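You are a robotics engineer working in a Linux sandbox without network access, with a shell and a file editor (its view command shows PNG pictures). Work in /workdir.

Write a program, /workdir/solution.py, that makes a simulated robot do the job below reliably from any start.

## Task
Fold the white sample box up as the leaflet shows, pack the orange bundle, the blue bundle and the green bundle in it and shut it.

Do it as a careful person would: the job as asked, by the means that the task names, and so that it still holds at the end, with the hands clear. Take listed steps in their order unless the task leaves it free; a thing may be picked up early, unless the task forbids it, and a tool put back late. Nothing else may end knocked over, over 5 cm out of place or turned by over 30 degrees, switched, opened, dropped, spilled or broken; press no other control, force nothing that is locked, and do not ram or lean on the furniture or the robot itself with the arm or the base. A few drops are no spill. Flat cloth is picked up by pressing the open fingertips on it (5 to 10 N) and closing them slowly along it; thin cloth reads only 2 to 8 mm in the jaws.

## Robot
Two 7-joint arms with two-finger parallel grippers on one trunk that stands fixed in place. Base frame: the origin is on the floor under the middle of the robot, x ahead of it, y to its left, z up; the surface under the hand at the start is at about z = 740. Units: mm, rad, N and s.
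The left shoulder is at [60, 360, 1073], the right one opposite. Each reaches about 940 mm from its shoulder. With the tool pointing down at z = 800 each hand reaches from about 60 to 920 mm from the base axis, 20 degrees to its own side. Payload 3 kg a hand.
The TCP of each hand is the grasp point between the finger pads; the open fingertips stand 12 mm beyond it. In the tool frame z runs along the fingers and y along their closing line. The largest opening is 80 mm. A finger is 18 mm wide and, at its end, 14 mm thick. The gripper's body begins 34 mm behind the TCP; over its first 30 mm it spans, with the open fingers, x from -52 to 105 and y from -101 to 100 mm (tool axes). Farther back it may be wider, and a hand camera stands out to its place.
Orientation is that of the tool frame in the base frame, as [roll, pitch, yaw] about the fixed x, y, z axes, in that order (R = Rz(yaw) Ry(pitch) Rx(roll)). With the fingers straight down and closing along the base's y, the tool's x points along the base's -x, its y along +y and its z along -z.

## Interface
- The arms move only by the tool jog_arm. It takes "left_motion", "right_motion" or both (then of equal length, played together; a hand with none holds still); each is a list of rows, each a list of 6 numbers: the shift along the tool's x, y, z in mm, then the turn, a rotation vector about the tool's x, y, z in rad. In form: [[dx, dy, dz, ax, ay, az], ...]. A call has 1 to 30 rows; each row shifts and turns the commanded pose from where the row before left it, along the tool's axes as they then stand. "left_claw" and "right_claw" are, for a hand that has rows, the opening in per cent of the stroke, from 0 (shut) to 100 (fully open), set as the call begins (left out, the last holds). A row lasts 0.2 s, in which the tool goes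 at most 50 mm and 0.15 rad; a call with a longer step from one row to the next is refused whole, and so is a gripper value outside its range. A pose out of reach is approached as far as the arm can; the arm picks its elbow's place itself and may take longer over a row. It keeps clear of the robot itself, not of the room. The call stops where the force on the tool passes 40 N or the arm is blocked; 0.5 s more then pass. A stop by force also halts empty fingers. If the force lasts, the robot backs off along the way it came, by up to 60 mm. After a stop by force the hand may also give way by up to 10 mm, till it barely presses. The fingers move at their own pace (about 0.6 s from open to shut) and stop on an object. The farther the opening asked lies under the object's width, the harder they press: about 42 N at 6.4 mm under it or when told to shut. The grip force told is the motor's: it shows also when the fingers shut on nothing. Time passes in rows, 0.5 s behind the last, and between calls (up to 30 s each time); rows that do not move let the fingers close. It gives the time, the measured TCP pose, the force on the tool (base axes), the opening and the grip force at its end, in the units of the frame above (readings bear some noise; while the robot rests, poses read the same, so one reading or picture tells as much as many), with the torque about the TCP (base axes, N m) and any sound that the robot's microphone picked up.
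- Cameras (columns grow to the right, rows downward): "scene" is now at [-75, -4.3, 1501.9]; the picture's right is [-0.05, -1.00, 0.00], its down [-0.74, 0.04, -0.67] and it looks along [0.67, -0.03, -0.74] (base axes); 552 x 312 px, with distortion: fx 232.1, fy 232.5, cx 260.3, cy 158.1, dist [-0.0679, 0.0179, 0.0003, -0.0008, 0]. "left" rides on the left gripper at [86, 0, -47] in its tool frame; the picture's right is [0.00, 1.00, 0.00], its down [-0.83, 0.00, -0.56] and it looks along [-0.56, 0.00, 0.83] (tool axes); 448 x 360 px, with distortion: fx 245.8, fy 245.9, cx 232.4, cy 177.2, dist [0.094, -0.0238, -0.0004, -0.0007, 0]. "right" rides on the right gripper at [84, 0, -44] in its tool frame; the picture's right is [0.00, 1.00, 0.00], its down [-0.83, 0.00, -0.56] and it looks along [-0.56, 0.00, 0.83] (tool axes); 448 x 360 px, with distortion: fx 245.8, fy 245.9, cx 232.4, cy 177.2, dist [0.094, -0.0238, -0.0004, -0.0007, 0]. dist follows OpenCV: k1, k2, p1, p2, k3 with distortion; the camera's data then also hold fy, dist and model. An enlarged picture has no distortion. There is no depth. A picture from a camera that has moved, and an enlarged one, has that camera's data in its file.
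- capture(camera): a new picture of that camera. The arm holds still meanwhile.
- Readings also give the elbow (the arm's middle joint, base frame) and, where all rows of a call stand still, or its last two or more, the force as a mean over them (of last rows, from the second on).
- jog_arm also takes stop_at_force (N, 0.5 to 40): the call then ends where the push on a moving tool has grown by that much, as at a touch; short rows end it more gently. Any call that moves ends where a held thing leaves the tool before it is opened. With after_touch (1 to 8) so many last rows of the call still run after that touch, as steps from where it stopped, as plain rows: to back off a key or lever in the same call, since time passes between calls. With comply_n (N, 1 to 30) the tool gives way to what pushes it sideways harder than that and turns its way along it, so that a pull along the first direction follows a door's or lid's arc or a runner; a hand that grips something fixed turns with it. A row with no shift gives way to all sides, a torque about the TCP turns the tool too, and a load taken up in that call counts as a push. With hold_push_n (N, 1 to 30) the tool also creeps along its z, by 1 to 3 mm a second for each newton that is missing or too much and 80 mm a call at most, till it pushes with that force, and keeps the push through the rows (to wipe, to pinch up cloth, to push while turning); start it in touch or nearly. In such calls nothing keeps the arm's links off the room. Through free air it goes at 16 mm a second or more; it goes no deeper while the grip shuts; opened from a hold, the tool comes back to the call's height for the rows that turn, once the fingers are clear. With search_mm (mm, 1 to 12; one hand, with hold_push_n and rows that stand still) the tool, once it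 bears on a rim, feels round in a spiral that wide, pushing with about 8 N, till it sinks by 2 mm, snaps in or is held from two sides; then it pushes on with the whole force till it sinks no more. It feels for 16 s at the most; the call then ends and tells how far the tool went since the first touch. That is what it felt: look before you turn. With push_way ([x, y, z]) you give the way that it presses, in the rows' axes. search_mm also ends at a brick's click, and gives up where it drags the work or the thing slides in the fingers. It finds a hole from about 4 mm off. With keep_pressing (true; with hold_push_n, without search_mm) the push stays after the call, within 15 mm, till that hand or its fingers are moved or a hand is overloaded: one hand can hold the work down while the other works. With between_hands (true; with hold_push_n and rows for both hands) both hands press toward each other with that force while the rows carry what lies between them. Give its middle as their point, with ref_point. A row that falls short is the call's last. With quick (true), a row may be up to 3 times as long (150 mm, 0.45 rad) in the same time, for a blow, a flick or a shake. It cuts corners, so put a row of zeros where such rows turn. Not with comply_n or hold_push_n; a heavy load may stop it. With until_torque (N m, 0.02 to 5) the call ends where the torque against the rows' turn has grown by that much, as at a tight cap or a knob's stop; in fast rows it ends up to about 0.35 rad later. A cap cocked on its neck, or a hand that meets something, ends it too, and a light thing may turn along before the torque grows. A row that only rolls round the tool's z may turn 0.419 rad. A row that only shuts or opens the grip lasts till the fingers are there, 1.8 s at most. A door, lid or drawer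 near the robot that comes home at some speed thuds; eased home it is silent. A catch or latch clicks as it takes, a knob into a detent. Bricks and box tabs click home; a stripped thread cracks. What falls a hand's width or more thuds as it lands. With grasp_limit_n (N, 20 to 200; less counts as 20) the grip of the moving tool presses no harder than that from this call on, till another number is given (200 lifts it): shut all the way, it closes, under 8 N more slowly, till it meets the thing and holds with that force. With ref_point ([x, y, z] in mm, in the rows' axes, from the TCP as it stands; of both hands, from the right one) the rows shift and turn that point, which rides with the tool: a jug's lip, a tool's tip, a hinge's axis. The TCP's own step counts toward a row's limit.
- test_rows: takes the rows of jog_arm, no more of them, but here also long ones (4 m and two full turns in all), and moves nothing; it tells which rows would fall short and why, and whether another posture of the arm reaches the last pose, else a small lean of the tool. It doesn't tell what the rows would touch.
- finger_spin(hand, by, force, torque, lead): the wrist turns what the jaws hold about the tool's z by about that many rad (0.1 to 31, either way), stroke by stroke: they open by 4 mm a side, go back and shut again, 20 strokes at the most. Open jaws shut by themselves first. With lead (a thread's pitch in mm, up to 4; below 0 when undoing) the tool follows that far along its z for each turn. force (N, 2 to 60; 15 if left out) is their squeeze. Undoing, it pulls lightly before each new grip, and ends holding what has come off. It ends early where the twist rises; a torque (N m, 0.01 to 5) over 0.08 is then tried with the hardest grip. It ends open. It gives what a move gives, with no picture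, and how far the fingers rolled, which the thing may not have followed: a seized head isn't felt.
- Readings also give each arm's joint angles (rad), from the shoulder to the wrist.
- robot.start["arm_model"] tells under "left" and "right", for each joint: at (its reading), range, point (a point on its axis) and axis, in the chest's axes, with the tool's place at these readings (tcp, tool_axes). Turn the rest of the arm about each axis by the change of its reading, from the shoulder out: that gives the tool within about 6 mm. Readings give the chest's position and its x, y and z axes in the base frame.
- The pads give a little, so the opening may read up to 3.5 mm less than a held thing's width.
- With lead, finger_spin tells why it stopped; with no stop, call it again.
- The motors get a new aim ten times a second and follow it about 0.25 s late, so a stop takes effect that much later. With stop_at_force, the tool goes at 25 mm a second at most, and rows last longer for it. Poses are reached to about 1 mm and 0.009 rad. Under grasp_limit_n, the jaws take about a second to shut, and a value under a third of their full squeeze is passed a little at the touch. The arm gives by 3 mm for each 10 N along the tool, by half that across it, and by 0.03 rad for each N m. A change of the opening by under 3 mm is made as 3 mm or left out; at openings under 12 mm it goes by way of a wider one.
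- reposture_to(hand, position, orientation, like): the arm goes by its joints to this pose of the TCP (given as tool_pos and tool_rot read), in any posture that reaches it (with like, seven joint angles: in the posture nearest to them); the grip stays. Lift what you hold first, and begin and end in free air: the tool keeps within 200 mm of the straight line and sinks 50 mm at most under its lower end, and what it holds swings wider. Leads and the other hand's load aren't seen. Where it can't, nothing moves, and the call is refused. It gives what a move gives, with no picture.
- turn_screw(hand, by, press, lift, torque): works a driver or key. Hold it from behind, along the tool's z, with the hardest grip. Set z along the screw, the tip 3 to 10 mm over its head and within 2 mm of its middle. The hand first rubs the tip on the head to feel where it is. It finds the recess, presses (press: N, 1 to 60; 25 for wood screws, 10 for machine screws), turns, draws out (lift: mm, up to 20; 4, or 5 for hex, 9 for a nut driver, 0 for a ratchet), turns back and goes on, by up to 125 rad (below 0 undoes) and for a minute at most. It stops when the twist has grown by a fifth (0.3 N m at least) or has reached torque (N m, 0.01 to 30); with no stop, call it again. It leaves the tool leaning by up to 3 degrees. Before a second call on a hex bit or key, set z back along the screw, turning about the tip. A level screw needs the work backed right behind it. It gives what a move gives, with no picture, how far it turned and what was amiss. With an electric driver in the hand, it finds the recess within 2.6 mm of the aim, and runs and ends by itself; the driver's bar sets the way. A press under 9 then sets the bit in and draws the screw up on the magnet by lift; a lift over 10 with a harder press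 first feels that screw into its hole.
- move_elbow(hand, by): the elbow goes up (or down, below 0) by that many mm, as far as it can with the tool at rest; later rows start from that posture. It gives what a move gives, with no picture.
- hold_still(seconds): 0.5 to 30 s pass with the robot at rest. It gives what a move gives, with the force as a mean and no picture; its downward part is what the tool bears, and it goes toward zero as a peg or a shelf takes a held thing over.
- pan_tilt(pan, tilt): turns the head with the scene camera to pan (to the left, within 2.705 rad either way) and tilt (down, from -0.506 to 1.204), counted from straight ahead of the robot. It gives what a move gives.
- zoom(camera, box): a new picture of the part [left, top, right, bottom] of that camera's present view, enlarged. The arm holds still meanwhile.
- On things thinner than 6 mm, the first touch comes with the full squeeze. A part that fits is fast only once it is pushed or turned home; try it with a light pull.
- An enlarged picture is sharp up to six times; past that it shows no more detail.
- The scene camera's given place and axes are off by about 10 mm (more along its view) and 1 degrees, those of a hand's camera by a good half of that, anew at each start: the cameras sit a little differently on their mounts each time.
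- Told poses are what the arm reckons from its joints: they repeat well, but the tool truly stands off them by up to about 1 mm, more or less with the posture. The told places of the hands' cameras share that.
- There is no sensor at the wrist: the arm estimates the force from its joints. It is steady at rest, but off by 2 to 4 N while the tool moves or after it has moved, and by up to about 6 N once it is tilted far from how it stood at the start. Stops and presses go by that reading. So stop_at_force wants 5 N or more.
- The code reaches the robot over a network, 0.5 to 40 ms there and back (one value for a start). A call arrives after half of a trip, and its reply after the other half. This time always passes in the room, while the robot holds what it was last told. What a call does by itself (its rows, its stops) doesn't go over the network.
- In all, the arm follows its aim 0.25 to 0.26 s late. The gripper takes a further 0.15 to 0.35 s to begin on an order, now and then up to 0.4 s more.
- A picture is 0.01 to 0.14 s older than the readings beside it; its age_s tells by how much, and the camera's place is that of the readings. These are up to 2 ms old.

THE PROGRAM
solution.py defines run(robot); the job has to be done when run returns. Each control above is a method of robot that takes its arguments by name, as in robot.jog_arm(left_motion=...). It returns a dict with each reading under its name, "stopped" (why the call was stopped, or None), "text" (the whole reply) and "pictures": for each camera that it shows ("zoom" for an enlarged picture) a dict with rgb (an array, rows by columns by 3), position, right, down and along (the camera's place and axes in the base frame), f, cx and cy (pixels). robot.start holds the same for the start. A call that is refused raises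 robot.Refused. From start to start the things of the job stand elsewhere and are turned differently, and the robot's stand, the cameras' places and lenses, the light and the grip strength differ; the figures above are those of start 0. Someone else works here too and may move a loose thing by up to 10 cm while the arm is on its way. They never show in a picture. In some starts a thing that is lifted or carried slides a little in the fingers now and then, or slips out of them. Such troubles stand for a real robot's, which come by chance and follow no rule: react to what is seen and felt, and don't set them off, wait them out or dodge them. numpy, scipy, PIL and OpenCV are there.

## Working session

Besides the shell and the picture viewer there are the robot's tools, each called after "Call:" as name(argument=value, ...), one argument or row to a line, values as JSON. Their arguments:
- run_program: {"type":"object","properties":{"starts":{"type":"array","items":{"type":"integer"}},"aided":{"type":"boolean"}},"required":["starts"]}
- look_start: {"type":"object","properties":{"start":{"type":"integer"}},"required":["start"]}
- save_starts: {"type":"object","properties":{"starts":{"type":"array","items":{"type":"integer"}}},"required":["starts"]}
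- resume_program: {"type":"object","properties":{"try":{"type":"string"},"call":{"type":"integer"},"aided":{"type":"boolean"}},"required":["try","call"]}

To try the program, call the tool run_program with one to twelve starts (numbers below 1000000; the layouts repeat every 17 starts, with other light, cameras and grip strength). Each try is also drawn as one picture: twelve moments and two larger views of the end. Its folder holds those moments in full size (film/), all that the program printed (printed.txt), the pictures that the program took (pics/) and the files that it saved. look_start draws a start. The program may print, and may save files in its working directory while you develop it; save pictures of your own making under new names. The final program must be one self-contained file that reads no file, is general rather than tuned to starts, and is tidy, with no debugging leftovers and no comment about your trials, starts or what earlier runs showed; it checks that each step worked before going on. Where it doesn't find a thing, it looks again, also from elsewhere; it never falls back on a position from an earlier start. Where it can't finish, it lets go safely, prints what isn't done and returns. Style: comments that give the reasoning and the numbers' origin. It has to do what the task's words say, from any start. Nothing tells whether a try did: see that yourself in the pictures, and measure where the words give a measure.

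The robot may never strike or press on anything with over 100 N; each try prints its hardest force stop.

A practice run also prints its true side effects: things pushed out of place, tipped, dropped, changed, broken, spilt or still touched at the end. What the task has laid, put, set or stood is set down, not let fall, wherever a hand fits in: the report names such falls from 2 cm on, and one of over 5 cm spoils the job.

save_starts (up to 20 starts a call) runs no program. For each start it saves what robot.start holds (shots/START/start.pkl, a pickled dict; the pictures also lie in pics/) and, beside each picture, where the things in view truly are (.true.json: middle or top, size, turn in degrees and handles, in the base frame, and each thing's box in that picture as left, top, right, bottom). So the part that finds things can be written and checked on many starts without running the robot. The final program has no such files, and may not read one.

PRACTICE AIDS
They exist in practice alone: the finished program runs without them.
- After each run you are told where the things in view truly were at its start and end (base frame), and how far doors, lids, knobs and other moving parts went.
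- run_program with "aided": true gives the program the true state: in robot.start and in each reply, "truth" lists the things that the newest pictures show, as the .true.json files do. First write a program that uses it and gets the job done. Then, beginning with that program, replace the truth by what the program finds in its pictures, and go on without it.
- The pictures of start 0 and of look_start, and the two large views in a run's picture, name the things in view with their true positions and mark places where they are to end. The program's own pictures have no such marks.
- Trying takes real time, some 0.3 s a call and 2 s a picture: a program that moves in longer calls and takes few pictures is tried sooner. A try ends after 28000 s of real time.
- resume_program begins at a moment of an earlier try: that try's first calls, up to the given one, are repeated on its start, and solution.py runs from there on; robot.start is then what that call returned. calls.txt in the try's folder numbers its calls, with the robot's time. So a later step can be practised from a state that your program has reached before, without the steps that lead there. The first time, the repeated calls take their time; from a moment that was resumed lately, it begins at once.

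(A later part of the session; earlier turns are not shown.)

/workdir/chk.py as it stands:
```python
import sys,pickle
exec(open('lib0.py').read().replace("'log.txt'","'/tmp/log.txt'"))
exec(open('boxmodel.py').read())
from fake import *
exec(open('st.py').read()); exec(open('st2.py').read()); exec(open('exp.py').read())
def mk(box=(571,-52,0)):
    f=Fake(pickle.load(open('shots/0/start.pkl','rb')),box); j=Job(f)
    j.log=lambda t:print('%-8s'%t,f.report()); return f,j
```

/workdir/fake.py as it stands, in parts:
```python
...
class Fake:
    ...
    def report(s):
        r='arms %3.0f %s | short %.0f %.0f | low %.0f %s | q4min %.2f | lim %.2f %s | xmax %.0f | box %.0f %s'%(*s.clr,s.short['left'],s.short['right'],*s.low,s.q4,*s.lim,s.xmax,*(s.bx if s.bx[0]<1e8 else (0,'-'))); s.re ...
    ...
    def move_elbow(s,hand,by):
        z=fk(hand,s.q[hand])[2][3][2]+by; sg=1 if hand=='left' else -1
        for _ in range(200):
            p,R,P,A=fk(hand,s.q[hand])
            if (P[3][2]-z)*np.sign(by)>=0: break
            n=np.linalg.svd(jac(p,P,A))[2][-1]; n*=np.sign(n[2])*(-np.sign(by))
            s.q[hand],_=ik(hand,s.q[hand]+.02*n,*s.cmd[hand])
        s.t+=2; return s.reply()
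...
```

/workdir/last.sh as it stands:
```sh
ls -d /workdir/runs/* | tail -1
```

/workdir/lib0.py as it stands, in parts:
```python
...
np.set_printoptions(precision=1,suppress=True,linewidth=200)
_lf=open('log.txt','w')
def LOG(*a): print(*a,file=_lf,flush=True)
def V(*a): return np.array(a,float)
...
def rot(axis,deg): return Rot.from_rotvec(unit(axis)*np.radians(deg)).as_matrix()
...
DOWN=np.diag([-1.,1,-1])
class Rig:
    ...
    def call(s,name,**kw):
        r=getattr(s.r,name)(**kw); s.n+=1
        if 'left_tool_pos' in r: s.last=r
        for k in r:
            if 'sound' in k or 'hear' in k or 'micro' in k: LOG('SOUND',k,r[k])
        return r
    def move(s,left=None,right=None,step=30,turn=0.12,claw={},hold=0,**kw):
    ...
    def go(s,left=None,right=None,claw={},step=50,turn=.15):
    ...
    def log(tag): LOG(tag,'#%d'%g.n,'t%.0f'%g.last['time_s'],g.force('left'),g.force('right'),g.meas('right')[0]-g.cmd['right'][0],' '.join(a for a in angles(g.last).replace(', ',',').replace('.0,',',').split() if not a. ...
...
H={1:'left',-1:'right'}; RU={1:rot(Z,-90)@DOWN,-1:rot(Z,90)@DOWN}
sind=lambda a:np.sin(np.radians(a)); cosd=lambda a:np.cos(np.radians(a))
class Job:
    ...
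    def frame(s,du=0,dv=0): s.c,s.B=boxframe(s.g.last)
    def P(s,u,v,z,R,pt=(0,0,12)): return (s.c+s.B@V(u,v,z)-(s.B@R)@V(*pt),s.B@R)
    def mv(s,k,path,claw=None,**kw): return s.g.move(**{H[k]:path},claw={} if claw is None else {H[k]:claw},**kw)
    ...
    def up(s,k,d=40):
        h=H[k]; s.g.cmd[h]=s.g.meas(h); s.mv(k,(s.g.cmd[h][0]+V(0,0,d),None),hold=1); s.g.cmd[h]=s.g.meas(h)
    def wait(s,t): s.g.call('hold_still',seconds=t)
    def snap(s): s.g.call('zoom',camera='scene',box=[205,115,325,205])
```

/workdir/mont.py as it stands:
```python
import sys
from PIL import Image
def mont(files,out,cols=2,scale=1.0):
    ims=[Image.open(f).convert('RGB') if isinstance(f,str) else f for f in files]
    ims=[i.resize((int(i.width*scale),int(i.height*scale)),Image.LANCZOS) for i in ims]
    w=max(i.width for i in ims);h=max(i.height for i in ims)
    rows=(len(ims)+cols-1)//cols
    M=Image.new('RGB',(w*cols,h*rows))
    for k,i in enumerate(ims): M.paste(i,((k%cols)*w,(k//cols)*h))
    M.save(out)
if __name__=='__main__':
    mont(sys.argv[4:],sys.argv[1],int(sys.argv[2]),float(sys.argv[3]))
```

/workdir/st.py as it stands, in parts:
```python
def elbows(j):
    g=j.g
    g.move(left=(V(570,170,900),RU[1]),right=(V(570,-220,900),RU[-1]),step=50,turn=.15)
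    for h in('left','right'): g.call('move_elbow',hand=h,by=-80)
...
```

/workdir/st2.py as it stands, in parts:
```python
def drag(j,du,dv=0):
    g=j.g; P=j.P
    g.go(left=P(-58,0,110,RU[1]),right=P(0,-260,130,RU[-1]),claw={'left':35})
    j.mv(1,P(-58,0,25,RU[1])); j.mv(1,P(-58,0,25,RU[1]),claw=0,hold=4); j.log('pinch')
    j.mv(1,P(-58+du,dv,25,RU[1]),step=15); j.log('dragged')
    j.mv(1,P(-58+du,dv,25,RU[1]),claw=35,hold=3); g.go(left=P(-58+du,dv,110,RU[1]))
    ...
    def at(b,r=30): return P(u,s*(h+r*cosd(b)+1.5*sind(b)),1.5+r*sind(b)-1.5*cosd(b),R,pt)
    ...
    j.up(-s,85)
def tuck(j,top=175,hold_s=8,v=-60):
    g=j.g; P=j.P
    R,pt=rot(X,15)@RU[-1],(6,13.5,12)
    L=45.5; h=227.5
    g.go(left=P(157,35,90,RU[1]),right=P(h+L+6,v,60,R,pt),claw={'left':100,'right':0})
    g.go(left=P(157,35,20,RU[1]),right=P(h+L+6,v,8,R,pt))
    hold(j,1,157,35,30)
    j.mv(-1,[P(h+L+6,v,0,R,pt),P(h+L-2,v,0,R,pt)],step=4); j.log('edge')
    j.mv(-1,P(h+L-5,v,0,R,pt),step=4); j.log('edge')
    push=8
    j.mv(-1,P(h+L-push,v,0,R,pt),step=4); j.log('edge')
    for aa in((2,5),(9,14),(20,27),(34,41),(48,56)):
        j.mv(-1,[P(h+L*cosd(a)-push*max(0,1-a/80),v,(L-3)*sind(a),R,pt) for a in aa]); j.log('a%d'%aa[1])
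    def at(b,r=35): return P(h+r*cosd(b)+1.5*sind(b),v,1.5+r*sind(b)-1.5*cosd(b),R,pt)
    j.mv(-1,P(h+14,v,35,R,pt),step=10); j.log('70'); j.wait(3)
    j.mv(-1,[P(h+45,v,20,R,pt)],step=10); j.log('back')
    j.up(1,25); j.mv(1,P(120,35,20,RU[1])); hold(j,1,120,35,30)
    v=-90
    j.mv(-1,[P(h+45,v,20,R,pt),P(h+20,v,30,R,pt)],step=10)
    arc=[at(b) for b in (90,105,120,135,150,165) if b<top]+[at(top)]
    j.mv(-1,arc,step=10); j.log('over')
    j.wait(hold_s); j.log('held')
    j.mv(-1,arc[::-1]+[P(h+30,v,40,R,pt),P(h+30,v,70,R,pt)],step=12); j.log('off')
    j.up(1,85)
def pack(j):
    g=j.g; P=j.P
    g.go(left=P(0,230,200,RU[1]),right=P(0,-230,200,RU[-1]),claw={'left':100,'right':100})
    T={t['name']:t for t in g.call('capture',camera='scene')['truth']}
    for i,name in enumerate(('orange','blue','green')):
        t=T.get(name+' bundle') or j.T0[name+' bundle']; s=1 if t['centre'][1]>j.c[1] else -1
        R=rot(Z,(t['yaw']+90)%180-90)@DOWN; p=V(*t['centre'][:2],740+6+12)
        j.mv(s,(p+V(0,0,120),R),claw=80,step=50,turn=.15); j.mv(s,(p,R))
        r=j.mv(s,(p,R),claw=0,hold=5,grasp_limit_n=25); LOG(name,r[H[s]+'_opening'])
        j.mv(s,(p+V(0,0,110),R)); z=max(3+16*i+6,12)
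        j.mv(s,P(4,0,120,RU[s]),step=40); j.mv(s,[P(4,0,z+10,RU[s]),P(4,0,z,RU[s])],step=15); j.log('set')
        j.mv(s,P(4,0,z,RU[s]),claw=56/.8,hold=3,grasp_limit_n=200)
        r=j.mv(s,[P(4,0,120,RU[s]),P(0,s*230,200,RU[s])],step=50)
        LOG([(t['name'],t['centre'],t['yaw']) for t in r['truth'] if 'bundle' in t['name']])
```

View /workdir/v/a.png

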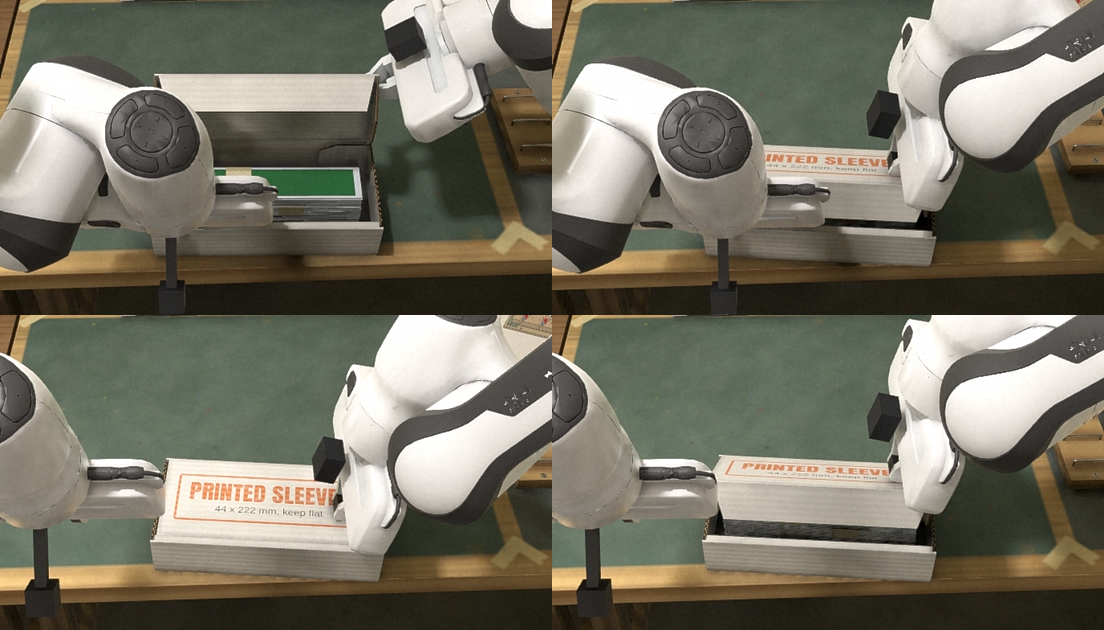

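```bash
cd /workdir
ls v | head -80; grep -l . runs/00[1-3]*/pics/*zoom.json | head -20
```

```text
a.png
b.png
runs/002_start0/pics/001_zoom.json
runs/002_start0/pics/002_zoom.json
runs/002_start0/pics/003_zoom.json
runs/002_start0/pics/004_zoom.json
runs/002_start0/pics/005_zoom.json
runs/002_start0/pics/006_zoom.json
runs/003_start0/pics/003_zoom.json
runs/003_start0/pics/004_zoom.json
runs/003_start0/pics/005_zoom.json
runs/003_start0/pics/006_zoom.json
runs/003_start0/pics/009_zoom.json
runs/003_start0/pics/010_zoom.json
runs/003_start0/pics/011_zoom.json
runs/003_start0/pics/012_zoom.json
```

```bash
cd /workdir && python3 mont.py v/a.png 3 0.8 runs/002_start0/pics/00[1-6]_zoom.png; ls runs/001*/pics runs/003*/pics
```

```text
runs/003_start0/pics:
000_left.json
000_left.png
000_right.json
000_right.png
000_scene.json
000_scene.png
003_zoom.json
003_zoom.png
004_zoom.json
004_zoom.png
005_zoom.json
005_zoom.png
006_zoom.json
006_zoom.png
009_zoom.json
009_zoom.png
010_zoom.json
010_zoom.png
011_zoom.json
011_zoom.png
012_zoom.json
012_zoom.pngls: cannot access 'runs/001*/pics': No such file or directory
```

View /workdir/v/a.png

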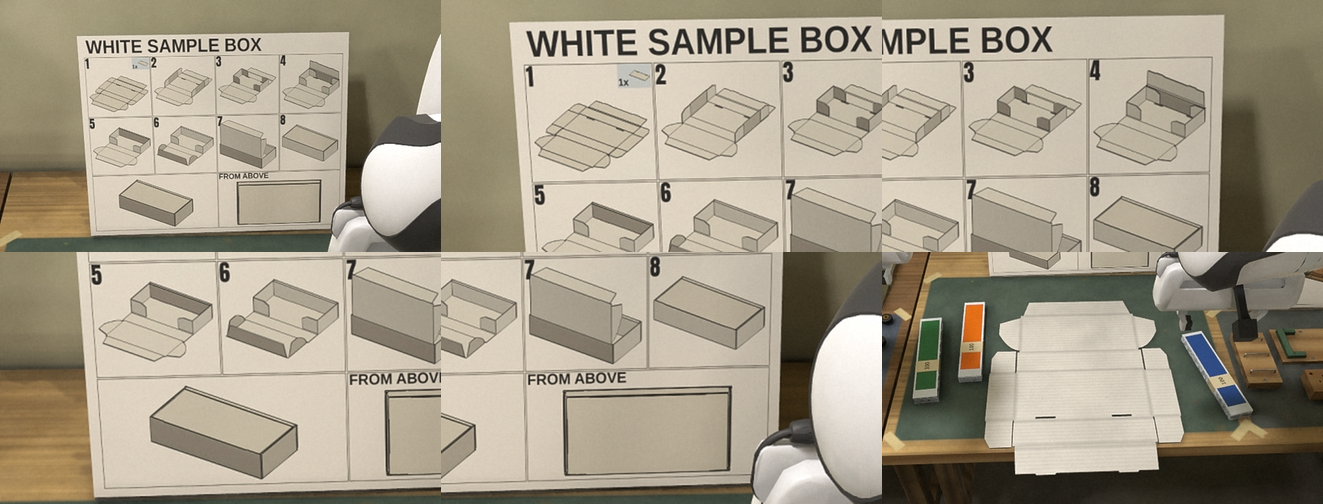

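```bash
cd /workdir && python3 - <<'EOF'
s=open('st2.py').read()
a=s.index("    j.mv(-1,P(h+14,v,35,R,pt),step=10); j.log('70')"); b=s.index("def pack(j):")
s=s[:a]+'''    j.mv(-1,[P(h+14,v,35,R,pt),at(85),at(top)],step=10); j.log('top'); j.wait(hold_s)
    j.mv(-1,[at(80),P(h+45,v,25,R,pt),P(h+45,v,70,R,pt)],step=10); j.log('back')
    j.up(1,85)
'''+s[b:]
s=s.replace("def tuck(j,top=175,hold_s=8","def tuck(j,top=96,hold_s=1")
a=s.index("def pack(j):")
s=s[:a]+'''def bl(g):
    return {t['name']:t for t in g.call('capture',camera='scene')['truth']}
def pack(j):
    g=j.g; P=j.P
    g.go(left=P(0,230,200,RU[1]),right=P(0,-230,200,RU[-1]),claw={'left':100,'right':100})
    for i,name in enumerate(('orange','blue','green')):
        n=name+' bundle'
        for k in range(3):
            t=bl(g).get(n) or j.T0[n]; s=1 if t['centre'][1]>j.c[1] else -1
            R=rot(Z,(t['yaw']+90)%180-90)@DOWN; p=V(*t['centre'][:2],740+6+12)
            j.mv(s,(p+V(0,0,90),R),claw=80,step=50,turn=.15); j.mv(s,(p,R))
            r=j.mv(s,(p,R),claw=0,hold=5,grasp_limit_n=25); t2=bl(g).get(n,t)
            if np.linalg.norm(V(*t2['centre'])-V(*t['centre']))<3: break
            j.mv(s,(p,R),claw=80,hold=3); g.go(**{H[s]:(p+V(0,0,80),R)})
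        j.mv(s,(p+V(0,0,110),R)); z=max(3+16*i+6,12)
        j.mv(s,P(4,0,120,RU[s]),step=40); j.mv(s,[P(4,0,z+10,RU[s]),P(4,0,z,RU[s])],step=15); j.log('set')
        j.mv(s,P(4,0,z,RU[s]),claw=56/.8,hold=3,grasp_limit_n=200)
        r=j.mv(s,[P(4,0,120,RU[s]),P(0,s*230,200,RU[s])],step=50)
        LOG([(t['name'],t['centre'],t['yaw']) for t in r['truth'] if 'bundle' in t['name']])
'''
open('st2.py','w').write(s)
EOF
cp exp.py exp_scoop.py
cat > exp.py <<'EOF'
def run(robot):
    j=Job(robot); g=j.g
    j.T0={'orange bundle':dict(centre=[721,168,748],yaw=3),'green bundle':dict(centre=[671,251,748],yaw=5),'blue bundle':dict(centre=[612,-315,748],yaw=14)}
    j.frame(); tuck(j); j.snap()
    j.frame(); pack(j); j.snap()
    j.frame(); drag(j,25); g.call('capture',camera='scene'); j.frame(); j.log('dragged')
EOF
cat lib0.py st.py st2.py exp.py > solution.py
```

```text
(no output)
```

Call:
resume_program(
  try="030_start0",
  call=123,
  aided=true,
)

```text
start 0: the program ran to its end; ended at 369 s after 63 calls; force stops 0; side effects: none; picture: runs/037_start0/film.png
truly, at the start (base frame, mm): white sample box middle [571.0, -52.0, 741.0], turned -90.0 degrees; orange bundle middle [721.0, 168.0, 748.0], turned 3.0 degrees; white sample box inside top [573.0, -52.0, 743.0], turned -90.0 degrees; blue bundle middle [612.0, -315.0, 748.0], turned 14.0 degrees; green bundle middle [671.0, 251.0, 748.0], turned 5.0 degrees; black thumb nut middle [650.0, 358.0, 747.0], turned -90.0 degrees; white sample box right front ear middle [484.0, -205.0, 741.0], turned to -0.0 degrees (shut 90.0, open 0.0); black thumb nut middle [720.0, 358.0, 747.0], turned -90.0 degrees; white sample box right side middle [571.0, -205.0, 741.0], turned to 0.0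 degrees (shut 90.0, open 0.0); clamp bar middle [720.0, 415.0, 744.0], turned 0.0 degrees; scrap tray middle [540.0, 460.0, 752.0], turned -90.0 degrees; black thumb nut middle [790.0, 358.0, 747.0], turned -90.0 degrees; wire staple middle [600.0, -405.0, 757.0], turned -90.0 degrees; white sample box right back ear middle [659.0, -205.0, 741.0], turned to 0.0 degrees (shut 90.0, open 0.0); white sample box front wall middle [483.0, -52.0, 741.0], turned to -0.0 degrees (shut 90.0, open 0.0); wire staple middle [645.0, -405.0, 757.0], turned -90.0 degrees
truly, at the end (base frame, mm): white sample box middle [526.0, -52.0, 741.0], turned -91.0 degrees; orange bundle middle [531.0, -52.0, 751.0], turned -91.0 degrees; blue bundle middle [529.0, -53.0, 767.0], turned 88.0 degrees; green bundle middle [529.0, -54.0, 783.0], turned -91.0 degrees; white sample box wall top middle [467.0, -52.0, 795.0], turned to 83.7 degrees (shut 90.0, open 0.0); white sample box inner wall middle [471.0, -52.0, 769.0], turned to 95.5 degrees (shut 90.0, open 0.0); white sample box front wall middle [464.0, -52.0, 768.0], turned to 89.5 degrees (shut 90.0, open 0.0); white sample box left side middle [527.0, 74.0, 768.0], turned to 90.6 degrees (shut 90.0, open 0.0); white sample box right side middle [524.0, -179.0, 768.0], turned to 90.3 degrees (shut 90.0, open 0.0); white sample box left back ear middle [587.0, 44.0, 768.0], turned to 85.9 degrees (shut 90.0, open 0.0); white sample box right back ear middle [585.0, -150.0, 768.0], turned to 85.5 degrees (shut 90.0, open 0.0); wire staple middle [600.0, -405.0, 757.0], turned -90.0 degrees; white sample box back wall middle [614.0, -53.0, 742.0], turned to 0.0 degrees (shut 90.0, open 0.0); wire staple middle [645.0, -405.0, 757.0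], turned -90.0 degrees; white sample box lid middle [697.0, -54.0, 742.0], turned to -0.0 degrees (shut 90.0, open 0.0); white sample box right lid wing middle [699.0, -175.0, 761.0], turned to 95.3 degrees (shut 90.0, open 0.0)
truly, parts that move: white sample box right front ear turns from 90 (shut) to 0 (open) degrees: -0 at the start, -0 to -0 on the way, -0 at the end; white sample box right side turns from 90 (shut) to 0 (open) degrees: 0 at the start, 0 to 90.3 on the way, 90.3 at the end; white sample box right back ear turns from 90 (shut) to 0 (open) degrees: 0 at the start, 0 to 85.6 on the way, 85.5 at the end; white sample box front wall turns from 90 (shut) to 0 (open) degrees: -0 at the start, -0 to 89.6 on the way, 89.5 at the end; white sample box right lid wing turns from 90 (shut) to 0 (open) degrees: 95.3 at the start, 95.3 to 95.3 on the way, 95.3 at the end; white sample box left lid wing turns from 90 (shut) to 0 (open) degrees: 96.3 at the start, 96.3 to 96.3 on the way, 96.3 at the end; white sample box lid turns from 90 (shut) to 0 (open) degrees: 0 at the start, -0.1 to 0 on the way, -0 at the end; white sample box back wall turns from 90 (shut) to 0 (open) degrees: -0 at the start, -0 to -0 on the way, 0 at the end
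```

```bash
cd /workdir && D=$(./last.sh) && grep -E "^(top|back|a56)" $D/log.txt; tail -1 $D/calls.txt
cat > st3.py <<'EOF'
d2=lambda a:V(cosd(a),sind(a))
def corner(b,L): return V(61.4,1.5)+53.1*d2(b)+113*d2(b+L)
def lidup(j,s=-1,Lend=55):
    g=j.g; P=j.P; h,o=H[s],H[-s]
    Rh=rot(Y,-25)@DOWN
    def grip(b,L,T,r=17,v=s*70):
        p=corner(b,L)+r*d2(b+L+T)
        return P(p[0],v,p[1],rot(Y,-(b+L+T-90))@RU[s])
    g.go(**{o:P(-59,-s*75,120,Rh),h:grip(0,0,90,90)},claw={o:70,h:100})
    g.go(**{o:P(-59,-s*75,72,Rh),h:grip(0,0,90)})
    j.mv(-s,[P(-59,-s*75,58.5+e,Rh) for e in(5,1,-3)])
    j.mv(-s,g.cmd[o],hold=3,hold_push_n=20,keep_pressing=True,push_way=list(Rh.T@V(0,0,-1))); j.log('press')
    j.mv(s,grip(0,0,90),claw=0,hold=5); j.log('pinch')
    for seg in([(3,3,85),(7,7,78),(12,10,72),(18,12,66)],[(26,12,60),(34,12,55),(42,12,50)],[(50,12,48),(58,12,46),(66,12,45)],[(74,12,44),(81,13,43),(87,15,42),(87,22,40)]):
        j.mv(s,[grip(*q) for q in seg]); j.log('b%d'%seg[-1][0])
    j.snap()
    j.up(-s,30); g.go(**{o:[P(-80,-s*200,130,Rh),P(40,-s*270,200,RU[-s])]},claw={o:62/.8})
    for L in (30,38,46,Lend): j.mv(s,grip(87,L,35),step=10); j.log('L%d'%L)
    j.snap()
def straddle(j,L,v,back=0,o=62):
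    # pad tip A at the back wall, pad tip B on the lid
    A=V(64,41); n=d2(L); t=d2(L+90); q=V(61.4,54.6)+1.5*n-A
    r=-q@t+np.sqrt((q@t)**2-q@q+o*o); Bp=A+q+r*t
    lean=np.degrees(np.arctan2(Bp[1]-A[1],A[0]-Bp[0])); m=(A+Bp)/2+back*d2(90-lean)
    return j.P(m[0],v,m[1],rot(Y,lean)@RU[1 if v>0 else -1])
def shut(j,s=-1,L=55,vs=30,vp=0):
    g=j.g; P=j.P; h,o=H[s],H[-s]
    g.go(**{o:[straddle(j,L,-s*200,90),straddle(j,L,-s*vs,60),straddle(j,L,-s*vs,15)]})
    j.mv(-s,straddle(j,L,-s*vs),step=5); j.log('straddle')
    p,R=g.cmd[h]; j.mv(s,(p,R),claw=45,hold=4); j.log('released'); g.go(**{h:(p-R[:,2]*70,R)}); j.log('out'); j.snap()
    Rp=rot(Y,-35)@DOWN
    def push(L,T,r=35,out=0):
        a=90+L+T; p=corner(90,L)+r*d2(a)+(1.5+out+7*abs(sind(a-215)))*d2(a-90)
        return P(p[0],s*vp,p[1],Rp)
    g.go(**{h:[P(-150,s*60,150,rot(Y,-50)@RU[s]),P(-120,s*vp,160,Rp),push(L,30,35,10)]},claw={h:100}); j.log('above')
    for T in(45,60,75,90,103): j.mv(s,[push(L,T-7),push(L,T)],step=5); j.log('T%d'%T)
    j.snap()
    for L2,T in((60,104),(64,104),(67,103),(70,100)):
        g.move(**{h:push(L2,T),o:straddle(j,L2,-s*vs)},step=5); j.log('L%d'%L2)
    j.snap()
    j.mv(-s,straddle(j,76,-s*vs),step=3,turn=.05); j.log('L76')
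    j.mv(s,[P(-85,s*vp,80,Rp),P(-75,s*vp,115,Rp)],step=10); j.log('off')
    j.mv(s,[P(-30,s*vp,105,Rp),P(-30,s*vp,85,Rp)],step=15); j.log('on')
    j.mv(s,P(-30,s*vp,72,Rp),step=5); j.log('72')
    g.go(**{o:[straddle(j,76,-s*vs,60),P(40,-s*270,200,RU[-s])]}); j.log('away')
    for z in(64,60,57): j.mv(s,P(-30,s*vp,z,Rp),step=3); j.log('z%d'%z)
    j.wait(8); j.log('held'); j.snap()
    j.mv(s,P(-30,s*vp,70,Rp),step=5); j.log('lift')
    g.go(**{h:P(0,s*260,200,RU[s])}); j.wait(10); g.call('capture',camera='scene'); j.log('end'); j.snap()
EOF
cat > exp.py <<'EOF'
def run(robot):
    j=Job(robot); g=j.g
    lidup(j); shut(j)
EOF
sed -i "s/exec(open('st2.py').read());/exec(open('st2.py').read()); exec(open('st3.py').read());/" chk.py
cat > t.py <<'EOF'
exec(open('chk.py').read()); LOG=lambda *a:0
f,j=mk((526,-52,0)); elbows(j); f.report(); lidup(j); shut(j)
EOF
python3 t.py
```

```text
a56 #12 t288 [-13.    7.5  30.9] [7.  0.2 0. ] [ 2.1 -1.7  1.5] FW=89.5 LB=86.0 LS=90.6 LW=96.3 RB=85.6 RS=90.3 RW=95.3 TK=50.9 WT=83.7 box=([499,-52,742.0],-91,0)
top #13 t289 [-11.9   6.8  29.6] [4.5 0.7 2.4] [0.8 0.  2.9] FW=89.5 LB=86.0 LS=90.6 LW=96.3 RB=85.6 RS=90.3 RW=95.3 TK=90.9 WT=83.7 box=([499,-52,742.0],-91,0)
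back #15 t294 [-11.5   6.3  29.5] [-1.7  3.1  0.4] [-0.1  0.2 -0.4] FW=89.5 LB=86.0 LS=90.6 LW=96.3 RB=85.6 RS=90.3 RW=95.3 TK=47.2 WT=83.7 box=([499,-52,742.0],-91,0)
186 369.0 s capture
press    arms 161 nub/bulge | short 0 0 | low 61 rbody | q4min 1.28 | lim 0.07 l7 | xmax 861 | box 0 -
pinch    arms 167 nub/bulge | short 0 0 | low 61 rbody | q4min 1.28 | lim 0.07 l7 | xmax 861 | box 0 -
b18      arms 160 nub/bulge | short 0 0 | low 62 lcam | q4min 1.32 | lim 0.07 l7 | xmax 858 | box 0 -
b42      arms 139 body/body | short 0 0 | low 62 lcam | q4min 1.63 | lim 0.07 l7 | xmax 816 | box 0 -
b66      arms  62 nub/nub | short 0 0 | low 62 lcam | q4min 1.97 | lim 0.07 l7 | xmax 746 | box 0 -
b87      arms  11 nub/nub | short 0 0 | low 62 lcam | q4min 2.24 | lim 0.07 l7 | xmax 661 | box 0 -
L30      arms   2 nub/l6 | short 0 0 | low 92 lcam | q4min 2.28 | lim 0.15 l7 | xmax 674 | box 0 -
L38      arms 259 bulge/nub | short 0 0 | low 76 rbody | q4min 2.28 | lim 0.38 r4 | xmax 674 | box 0 -
L46      arms 274 bulge/nub | short 0 0 | low 52 rbody | q4min 2.28 | lim 0.33 r4 | xmax 674 | box 0 -
L55      arms 287 black/black | short 0 0 | low 24 rnub | q4min 2.28 | lim 0.26 r5 | xmax 674 | box 0 -
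straddle arms 103 body/finger | short 84 0 | low 24 rnub | q4min 0.50 | lim 0.26 r5 | xmax 863 | box 0 -
released arms  99 body/finger | short 0 0 | low 24 rnub | q4min 0.93 | lim 0.26 r5 | xmax 799 | box 0 -
out      arms 123 body/finger | short 0 0 | low 26 rnub | q4min 0.93 | lim 0.19 r4 | xmax 799 | box 0 -
above    arms  73 body/finger | short 0 0 | low 28 lbody | q4min 0.93 | lim 0.06 r7 | xmax 799 | box 0 -
T45      arms  75 body/black | short 0 0 | low 28 lbody | q4min 0.93 | lim 0.08 r7 | xmax 799 | box 0 -
T60      arms  70 body/black | short 0 0 | low 28 lbody | q4min 0.93 | lim 0.07 r7 | xmax 799 | box 0 -
T75      arms  64 body/black | short 0 0 | low 28 lbody | q4min 0.93 | lim 0.06 r7 | xmax 799 | box 0 -
T90      arms  59 body/black | short 0 0 | low 28 lbody | q4min 0.93 | lim 0.06 r7 | xmax 799 | box 0 -
T103     arms  54 body/black | short 0 0 | low 28 lbody | q4min 0.93 | lim 0.07 r7 | xmax 799 | box 0 -
L60      arms  48 body/black | short 0 0 | low 30 lbody | q4min 0.99 | lim 0.05 r7 | xmax 794 | box 0 -
L64      arms  43 body/black | short 0 0 | low 36 lbody | q4min 1.15 | lim 0.04 r7 | xmax 777 | box 0 -
L67      arms  40 body/black | short 0 0 | low 41 lbody | q4min 1.23 | lim 0.03 r7 | xmax 765 | box 0 -
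L70      arms  37 body/black | short 0 0 | low 44 lbody | q4min 1.30 | lim 0.02 r7 | xmax 755 | box 0 -
L76      arms  27 body/black | short 0 0 | low 46 rcam | q4min 1.40 | lim 0.02 r7 | xmax 738 | box 0 -
off      arms  32 body/black | short 0 0 | low 51 rcam | q4min 1.45 | lim 0.00 r7 | xmax 727 | box 0 -
on       arms   5 body/black | short 0 0 | low 53 lbody | q4min 1.45 | lim 0.09 r7 | xmax 727 | box 0 -
72       arms   2 body/black | short 0 0 | low 53 lbody | q4min 1.45 | lim 0.10 r7 | xmax 727 | box 0 -
away     arms  20 body/black | short 0 0 | low 58 rcam | q4min 1.32 | lim 0.10 r7 | xmax 754 | box 0 -
z64      arms 168 body/nub | short 0 0 | low 50 rcam | q4min 2.28 | lim 0.09 r7 | xmax 674 | box 0 -
z60      arms 171 body/nub | short 0 0 | low 46 rcam | q4min 2.28 | lim 0.08 r7 | xmax 674 | box 0 -
z57      arms 173 body/nub | short 0 0 | low 43 rcam | q4min 2.28 | lim 0.08 r7 | xmax 674 | box 0 -
held     arms 1000000000  | short 0 0 | low 1000000000  | q4min 9.00 | lim 9.00  | xmax 0 | box 0 -
lift     arms 168 body/nub | short 0 0 | low 47 rcam | q4min 2.28 | lim 0.08 r7 | xmax 674 | box 0 -
end      arms 189 body/nub | short 0 0 | low 72 rcam | q4min 2.28 | lim 0.28 r7 | xmax 674 | box 0 -
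```

```bash
cd /workdir && python3 - <<'EOF'
s=open('st3.py').read()
s=s.replace("v=s*70):","v=s*88):").replace("-s*75,","-s*88,").replace("claw={o:70,h:100}","claw={o:40,h:100}")
s=s.replace("m=(A+Bp)/2+back*d2(90-lean)","m=(A+Bp)/2+back*d2(78)")
s=s.replace("straddle(j,L,-s*200,90),straddle(j,L,-s*vs,60),","straddle(j,L,-s*200,60),straddle(j,L,-s*vs,50),")
a=s.index("    j.mv(s,[P(-30,s*vp,105,Rp)"); b=s.index("    for z in(64,60,57)")
s=s[:a]+'''    j.mv(-s,straddle(j,84,-s*vs),step=3,turn=.05); j.log('L84'); j.wait(3)
    g.go(**{o:[straddle(j,84,-s*vs,60),P(40,-s*270,200,RU[-s])]}); j.log('away')
    j.mv(s,[P(-30,s*vp,105,Rp),P(-30,s*vp,85,Rp)],step=15); j.log('on')
    j.mv(s,P(-30,s*vp,72,Rp),step=5); j.log('72')
'''+s[b:]
open('st3.py','w').write(s)
EOF
cat > t.py <<'EOF'
exec(open('chk.py').read()); LOG=lambda *a:0
f,j=mk((526,-52,0)); elbows(j)
for h in H.values(): f.move_elbow(h,70)
f.report(); lidup(j); shut(j)
EOF
python3 t.py
```

```text
press    arms 167 nub/bulge | short 0 0 | low 61 rbody | q4min 1.35 | lim 0.07 l7 | xmax 861 | box 0 -
pinch    arms 172 nub/bulge | short 0 0 | low 61 rbody | q4min 1.35 | lim 0.07 l7 | xmax 861 | box 0 -
b18      arms 163 nub/bulge | short 0 0 | low 62 lcam | q4min 1.39 | lim 0.07 l7 | xmax 858 | box 0 -
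b42      arms 142 nub/bulge | short 0 0 | low 62 lcam | q4min 1.69 | lim 0.07 l7 | xmax 816 | box 0 -
b66      arms  81 nub/nub | short 0 0 | low 62 lcam | q4min 2.04 | lim 0.07 l7 | xmax 746 | box 0 -
b87      arms  41 nub/black | short 0 0 | low 62 lcam | q4min 2.26 | lim 0.07 l7 | xmax 661 | box 0 -
L30      arms  30 nub/l6 | short 0 0 | low 92 lcam | q4min 2.28 | lim 0.20 l7 | xmax 674 | box 0 -
L38      arms 261 bulge/nub | short 0 0 | low 76 rbody | q4min 2.28 | lim 0.38 r4 | xmax 674 | box 0 -
L46      arms 276 bulge/nub | short 0 0 | low 52 rbody | q4min 2.28 | lim 0.33 r4 | xmax 674 | box 0 -
L55      arms 293 bulge/nub | short 0 0 | low 24 rnub | q4min 2.28 | lim 0.31 r4 | xmax 674 | box 0 -
straddle arms 117 body/finger | short 0 0 | low 24 rnub | q4min 0.84 | lim 0.31 r4 | xmax 812 | box 0 -
released arms 113 body/finger | short 0 0 | low 24 rnub | q4min 0.93 | lim 0.31 r4 | xmax 799 | box 0 -
out      arms 135 body/finger | short 0 0 | low 26 rnub | q4min 0.93 | lim 0.19 r4 | xmax 799 | box 0 -
above    arms  73 body/finger | short 0 5 | low 28 lbody | q4min 0.93 | lim 0.02 r7 | xmax 799 | box 0 -
T45      arms  74 body/finger | short 0 7 | low 28 lbody | q4min 0.93 | lim 0.00 r7 | xmax 799 | box 0 -
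T60      arms  70 body/black | short 0 0 | low 28 lbody | q4min 0.93 | lim 0.00 r7 | xmax 799 | box 0 -
T75      arms  64 body/black | short 0 0 | low 28 lbody | q4min 0.93 | lim 0.00 r7 | xmax 799 | box 0 -
T90      arms  59 body/black | short 0 0 | low 28 lbody | q4min 0.93 | lim 0.00 r7 | xmax 799 | box 0 -
T103     arms  54 body/black | short 0 0 | low 28 lbody | q4min 0.93 | lim 0.00 r7 | xmax 799 | box 0 -
L60      arms  48 body/black | short 0 0 | low 30 lbody | q4min 0.99 | lim 0.00 r7 | xmax 794 | box 0 -
L64      arms  43 body/black | short 0 0 | low 36 lbody | q4min 1.14 | lim 0.00 r7 | xmax 777 | box 0 -
L67      arms  40 body/black | short 0 0 | low 41 lbody | q4min 1.23 | lim 0.00 r7 | xmax 765 | box 0 -
L70      arms  37 body/black | short 0 0 | low 44 lbody | q4min 1.30 | lim 0.00 r7 | xmax 755 | box 0 -
L76      arms  27 body/black | short 0 0 | low 46 rcam | q4min 1.39 | lim 0.00 r7 | xmax 738 | box 0 -
off      arms  32 body/black | short 0 0 | low 51 rcam | q4min 1.45 | lim 0.00 r7 | xmax 727 | box 0 -
L84      arms  34 body/finger | short 0 0 | low 56 lbody | q4min 1.50 | lim 0.07 r7 | xmax 720 | box 0 -
away     arms  40 body/black | short 0 0 | low 92 lbody | q4min 1.55 | lim 0.07 r7 | xmax 723 | box 0 -
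on       arms 157 body/nub | short 0 0 | low 71 rcam | q4min 2.28 | lim 0.09 r7 | xmax 674 | box 0 -
72       arms 164 body/nub | short 0 0 | low 58 rcam | q4min 2.28 | lim 0.07 r7 | xmax 674 | box 0 -
z64      arms 168 body/nub | short 0 0 | low 50 rcam | q4min 2.28 | lim 0.06 r7 | xmax 674 | box 0 -
z60      arms 171 body/nub | short 0 0 | low 46 rcam | q4min 2.28 | lim 0.06 r7 | xmax 674 | box 0 -
z57      arms 173 body/nub | short 0 0 | low 43 rcam | q4min 2.28 | lim 0.06 r7 | xmax 674 | box 0 -
held     arms 1000000000  | short 0 0 | low 1000000000  | q4min 9.00 | lim 9.00  | xmax 0 | box 0 -
lift     arms 168 body/nub | short 0 0 | low 47 rcam | q4min 2.28 | lim 0.06 r7 | xmax 674 | box 0 -
end      arms 189 body/nub | short 0 210 | low 72 rcam | q4min 2.03 | lim 0.00 r5 | xmax 674 | box 0 -
```

```bash
cd /workdir
python3 - <<'EOF'
s=open('st3.py').read()
s=s.replace("return j.P(m[0],v,m[1],rot(Y,lean)@RU[1 if v>0 else -1])","k=1 if v>0 else -1\n    return j.P(m[0],v,m[1],rot(Y,lean)@rot(X,-k*15)@RU[k])")
a=s.index("    Rp=rot(Y,-35)@DOWN"); b=s.index("    for T in(45,60")
s=s[:a]+'''    Rp=rot(Y,-10)@rot(X,-s*15)@RU[s]
    def push(L,T,r=29,out=0):
        a=90+L+T; p=corner(90,L)+r*d2(a)+(1.5+out)*d2(a-90)
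        return P(p[0],s*vp,p[1],Rp,(0,s*12.5,11))
    g.go(**{h:[P(-130,s*60,160,rot(Y,-40)@RU[s]),push(L,30,29,25),push(L,30,29,8)]},claw={h:0}); j.log('above')
'''+s[b:]
s=s.replace("vs=30,vp=0","vs=20,vp=25")
s=s.replace("[P(-85,s*vp,80,Rp),P(-75,s*vp,115,Rp)]","[P(-85,s*vp,80,Rp),P(-85,s*vp,115,Rp)]")
s=s.replace("    for z in(64,60,57)","    for z in(64,60,58,56)")
open('st3.py','w').write(s)
EOF
sed -i '/move_elbow/d' t.py; python3 t.py | tail -26; python3 - <<'EOF'
exec(open('/workdir/lib0.py').read().replace("'log.txt'","'/tmp/log.txt'"))
print(RU[-1]@Y, RU[1]@Y)
EOF
```

```text
straddle arms 117 finger/finger | short 0 0 | low 24 rnub | q4min 1.19 | lim 0.21 r5 | xmax 805 | box 0 -
released arms 116 finger/finger | short 0 0 | low 24 rnub | q4min 1.23 | lim 0.21 r5 | xmax 793 | box 0 -
out      arms 138 finger/finger | short 0 0 | low 26 rnub | q4min 1.23 | lim 0.15 r4 | xmax 793 | box 0 -
above    arms  49 body/body | short 0 0 | low 26 lbody | q4min 1.23 | lim 0.13 r4 | xmax 793 | box 0 -
T45      arms  44 body/body | short 0 0 | low 26 lbody | q4min 1.23 | lim 0.51 l2 | xmax 793 | box 0 -
T60      arms  42 body/body | short 0 0 | low 26 lbody | q4min 1.23 | lim 0.51 l2 | xmax 793 | box 0 -
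T75      arms  40 body/body | short 0 0 | low 26 lbody | q4min 1.23 | lim 0.51 l2 | xmax 793 | box 0 -
T90      arms  38 body/body | short 0 0 | low 26 lbody | q4min 1.23 | lim 0.51 l2 | xmax 793 | box 0 -
T103     arms  37 body/body | short 0 0 | low 26 lbody | q4min 1.23 | lim 0.51 l2 | xmax 793 | box 0 -
L60      arms  36 body/body | short 0 0 | low 29 lbody | q4min 1.28 | lim 0.54 l2 | xmax 786 | box 0 -
L64      arms  37 body/body | short 0 0 | low 35 lbody | q4min 1.37 | lim 0.59 l2 | xmax 772 | box 0 -
L67      arms  37 body/body | short 0 0 | low 39 lbody | q4min 1.43 | lim 0.61 r4 | xmax 760 | box 0 -
L70      arms  37 body/body | short 0 0 | low 42 lbody | q4min 1.49 | lim 0.61 r4 | xmax 750 | box 0 -
L76      arms  36 body/body | short 0 0 | low 48 lbody | q4min 1.56 | lim 0.61 r4 | xmax 734 | box 0 -
off      arms  36 body/body | short 0 0 | low 51 lbody | q4min 1.61 | lim 0.51 r4 | xmax 723 | box 0 -
L84      arms  46 body/body | short 0 0 | low 54 lbody | q4min 1.65 | lim 0.51 r4 | xmax 718 | box 0 -
away     arms  36 body/body | short 0 0 | low 90 lbody | q4min 1.70 | lim 0.51 r4 | xmax 721 | box 0 -
on       arms 232 black/black | short 0 0 | low 110 rbody | q4min 2.28 | lim 0.55 r4 | xmax 674 | box 0 -
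72       arms 239 black/black | short 0 0 | low 97 rbody | q4min 2.28 | lim 0.68 r4 | xmax 674 | box 0 -
z64      arms 244 black/black | short 0 0 | low 89 rbody | q4min 2.28 | lim 0.69 r2 | xmax 674 | box 0 -
z60      arms 247 black/black | short 0 0 | low 85 rbody | q4min 2.28 | lim 0.68 r2 | xmax 674 | box 0 -
z58      arms 248 black/black | short 0 0 | low 83 rbody | q4min 2.28 | lim 0.68 r2 | xmax 674 | box 0 -
z56      arms 249 black/black | short 0 0 | low 81 rbody | q4min 2.28 | lim 0.67 r2 | xmax 674 | box 0 -
held     arms 1000000000  | short 0 0 | low 1000000000  | q4min 9.00 | lim 9.00  | xmax 0 | box 0 -
lift     arms 243 black/black | short 0 0 | low 86 rbody | q4min 2.28 | lim 0.68 r2 | xmax 674 | box 0 -
end      arms 266 black/black | short 0 0 | low 120 rbody | q4min 2.28 | lim 0.59 r4 | xmax 674 | box 0 -
[-1.  0.  0.] [1. 0. 0.]
```

```bash
cd /workdir && cat lib0.py st.py st2.py st3.py exp.py > solution.py
```

```text
(no output)
```

Call:
resume_program(
  try="037_start0",
  call=186,
  aided=true,
)

```text
start 0: the program ran to its end; ended at 451 s after 52 calls; force stops 0; side effects: none; picture: runs/038_start0/film.png
truly, at the start (base frame, mm): white sample box middle [571.0, -52.0, 741.0], turned -90.0 degrees; orange bundle middle [721.0, 168.0, 748.0], turned 3.0 degrees; white sample box inside top [573.0, -52.0, 743.0], turned -90.0 degrees; blue bundle middle [612.0, -315.0, 748.0], turned 14.0 degrees; green bundle middle [671.0, 251.0, 748.0], turned 5.0 degrees; black thumb nut middle [650.0, 358.0, 747.0], turned -90.0 degrees; white sample box right front ear middle [484.0, -205.0, 741.0], turned to -0.0 degrees (shut 90.0, open 0.0); black thumb nut middle [720.0, 358.0, 747.0], turned -90.0 degrees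; white sample box right side middle [571.0, -205.0, 741.0], turned to 0.0 degrees (shut 90.0, open 0.0); clamp bar middle [720.0, 415.0, 744.0], turned 0.0 degrees; scrap tray middle [540.0, 460.0, 752.0], turned -90.0 degrees; black thumb nut middle [790.0, 358.0, 747.0], turned -90.0 degrees; wire staple middle [600.0, -405.0, 757.0], turned -90.0 degrees; white sample box right back ear middle [659.0, -205.0, 741.0], turned to 0.0 degrees (shut 90.0, open 0.0); white sample box front wall middle [483.0, -52.0, 741.0], turned to -0.0 degrees (shut 90.0, open 0.0); wire staple middle [645.0, -405.0, 757.0], turned -90.0 degrees
truly, at the end (base frame, mm): white sample box middle [524.0, -51.0, 741.0], turned -89.0 degrees; orange bundle middle [529.0, -50.0, 751.0], turned -90.0 degrees; green bundle middle [527.0, -52.0, 783.0], turned -89.0 degrees; wire staple middle [600.0, -405.0, 757.0], turned -90.0 degrees; white sample box right lid wing middle [530.0, -171.0, 774.0], turned to 94.0 degrees (shut 90.0, open 0.0); white sample box right side middle [526.0, -177.0, 768.0], turned to 90.2 degrees (shut 90.0, open 0.0); white sample box left lid wing middle [526.0, 70.0, 774.0], turned to 95.0 degrees (shut 90.0, open 0.0); white sample box left side middle [522.0, 76.0, 768.0], turned to 90.5 degrees (shut 90.0, open 0.0); wire staple middle [645.0, -405.0, 757.0], turned -90.0 degrees; black thumb nut middle [650.0, 358.0, 747.0], turned -90.0 degrees; wire staple middle [690.0, -405.0, 757.0], turned -90.0 degrees; white sample box lid middle [531.0, -50.0, 793.0], turned to 93.8 degrees (shut 90.0, open 0.0); white sample box wall top middle [465.0, -51.0, 795.0], turned to 83.8 degrees (shut 90.0, open 0.0); scrap tray middle [540.0, 460.0, 752.0], turned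 -90.0 degrees; clamp bar middle [720.0, 415.0, 744.0], turned 0.0 degrees; white sample box lid flap middle [473.0, -51.0, 769.0], turned to 86.0 degrees (shut 90.0, open 0.0)
truly, parts that move: white sample box right front ear turns from 90 (shut) to 0 (open) degrees: -0 at the start, -0 to -0 on the way, -0 at the end; white sample box right side turns from 90 (shut) to 0 (open) degrees: 0 at the start, 0 to 90.3 on the way, 90.2 at the end; white sample box right back ear turns from 90 (shut) to 0 (open) degrees: 0 at the start, 0 to 90 on the way, 89.5 at the end; white sample box front wall turns from 90 (shut) to 0 (open) degrees: -0 at the start, -0 to 89.6 on the way, 89.5 at the end; white sample box right lid wing turns from 90 (shut) to 0 (open) degrees: 95.3 at the start, 94 to 95.3 on the way, 94 at the end; white sample box left lid wing turns from 90 (shut) to 0 (open) degrees: 96.3 at the start, 95 to 96.3 on the way, 95 at the end; white sample box lid turns from 90 (shut) to 0 (open) degrees: 0 at the start, -0.1 to 93.8 on the way, 93.8 at the end; white sample box back wall turns from 90 (shut) to 0 (open) degrees: -0 at the start, -0 to 90.5 on the way, 87.7 at the end
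```

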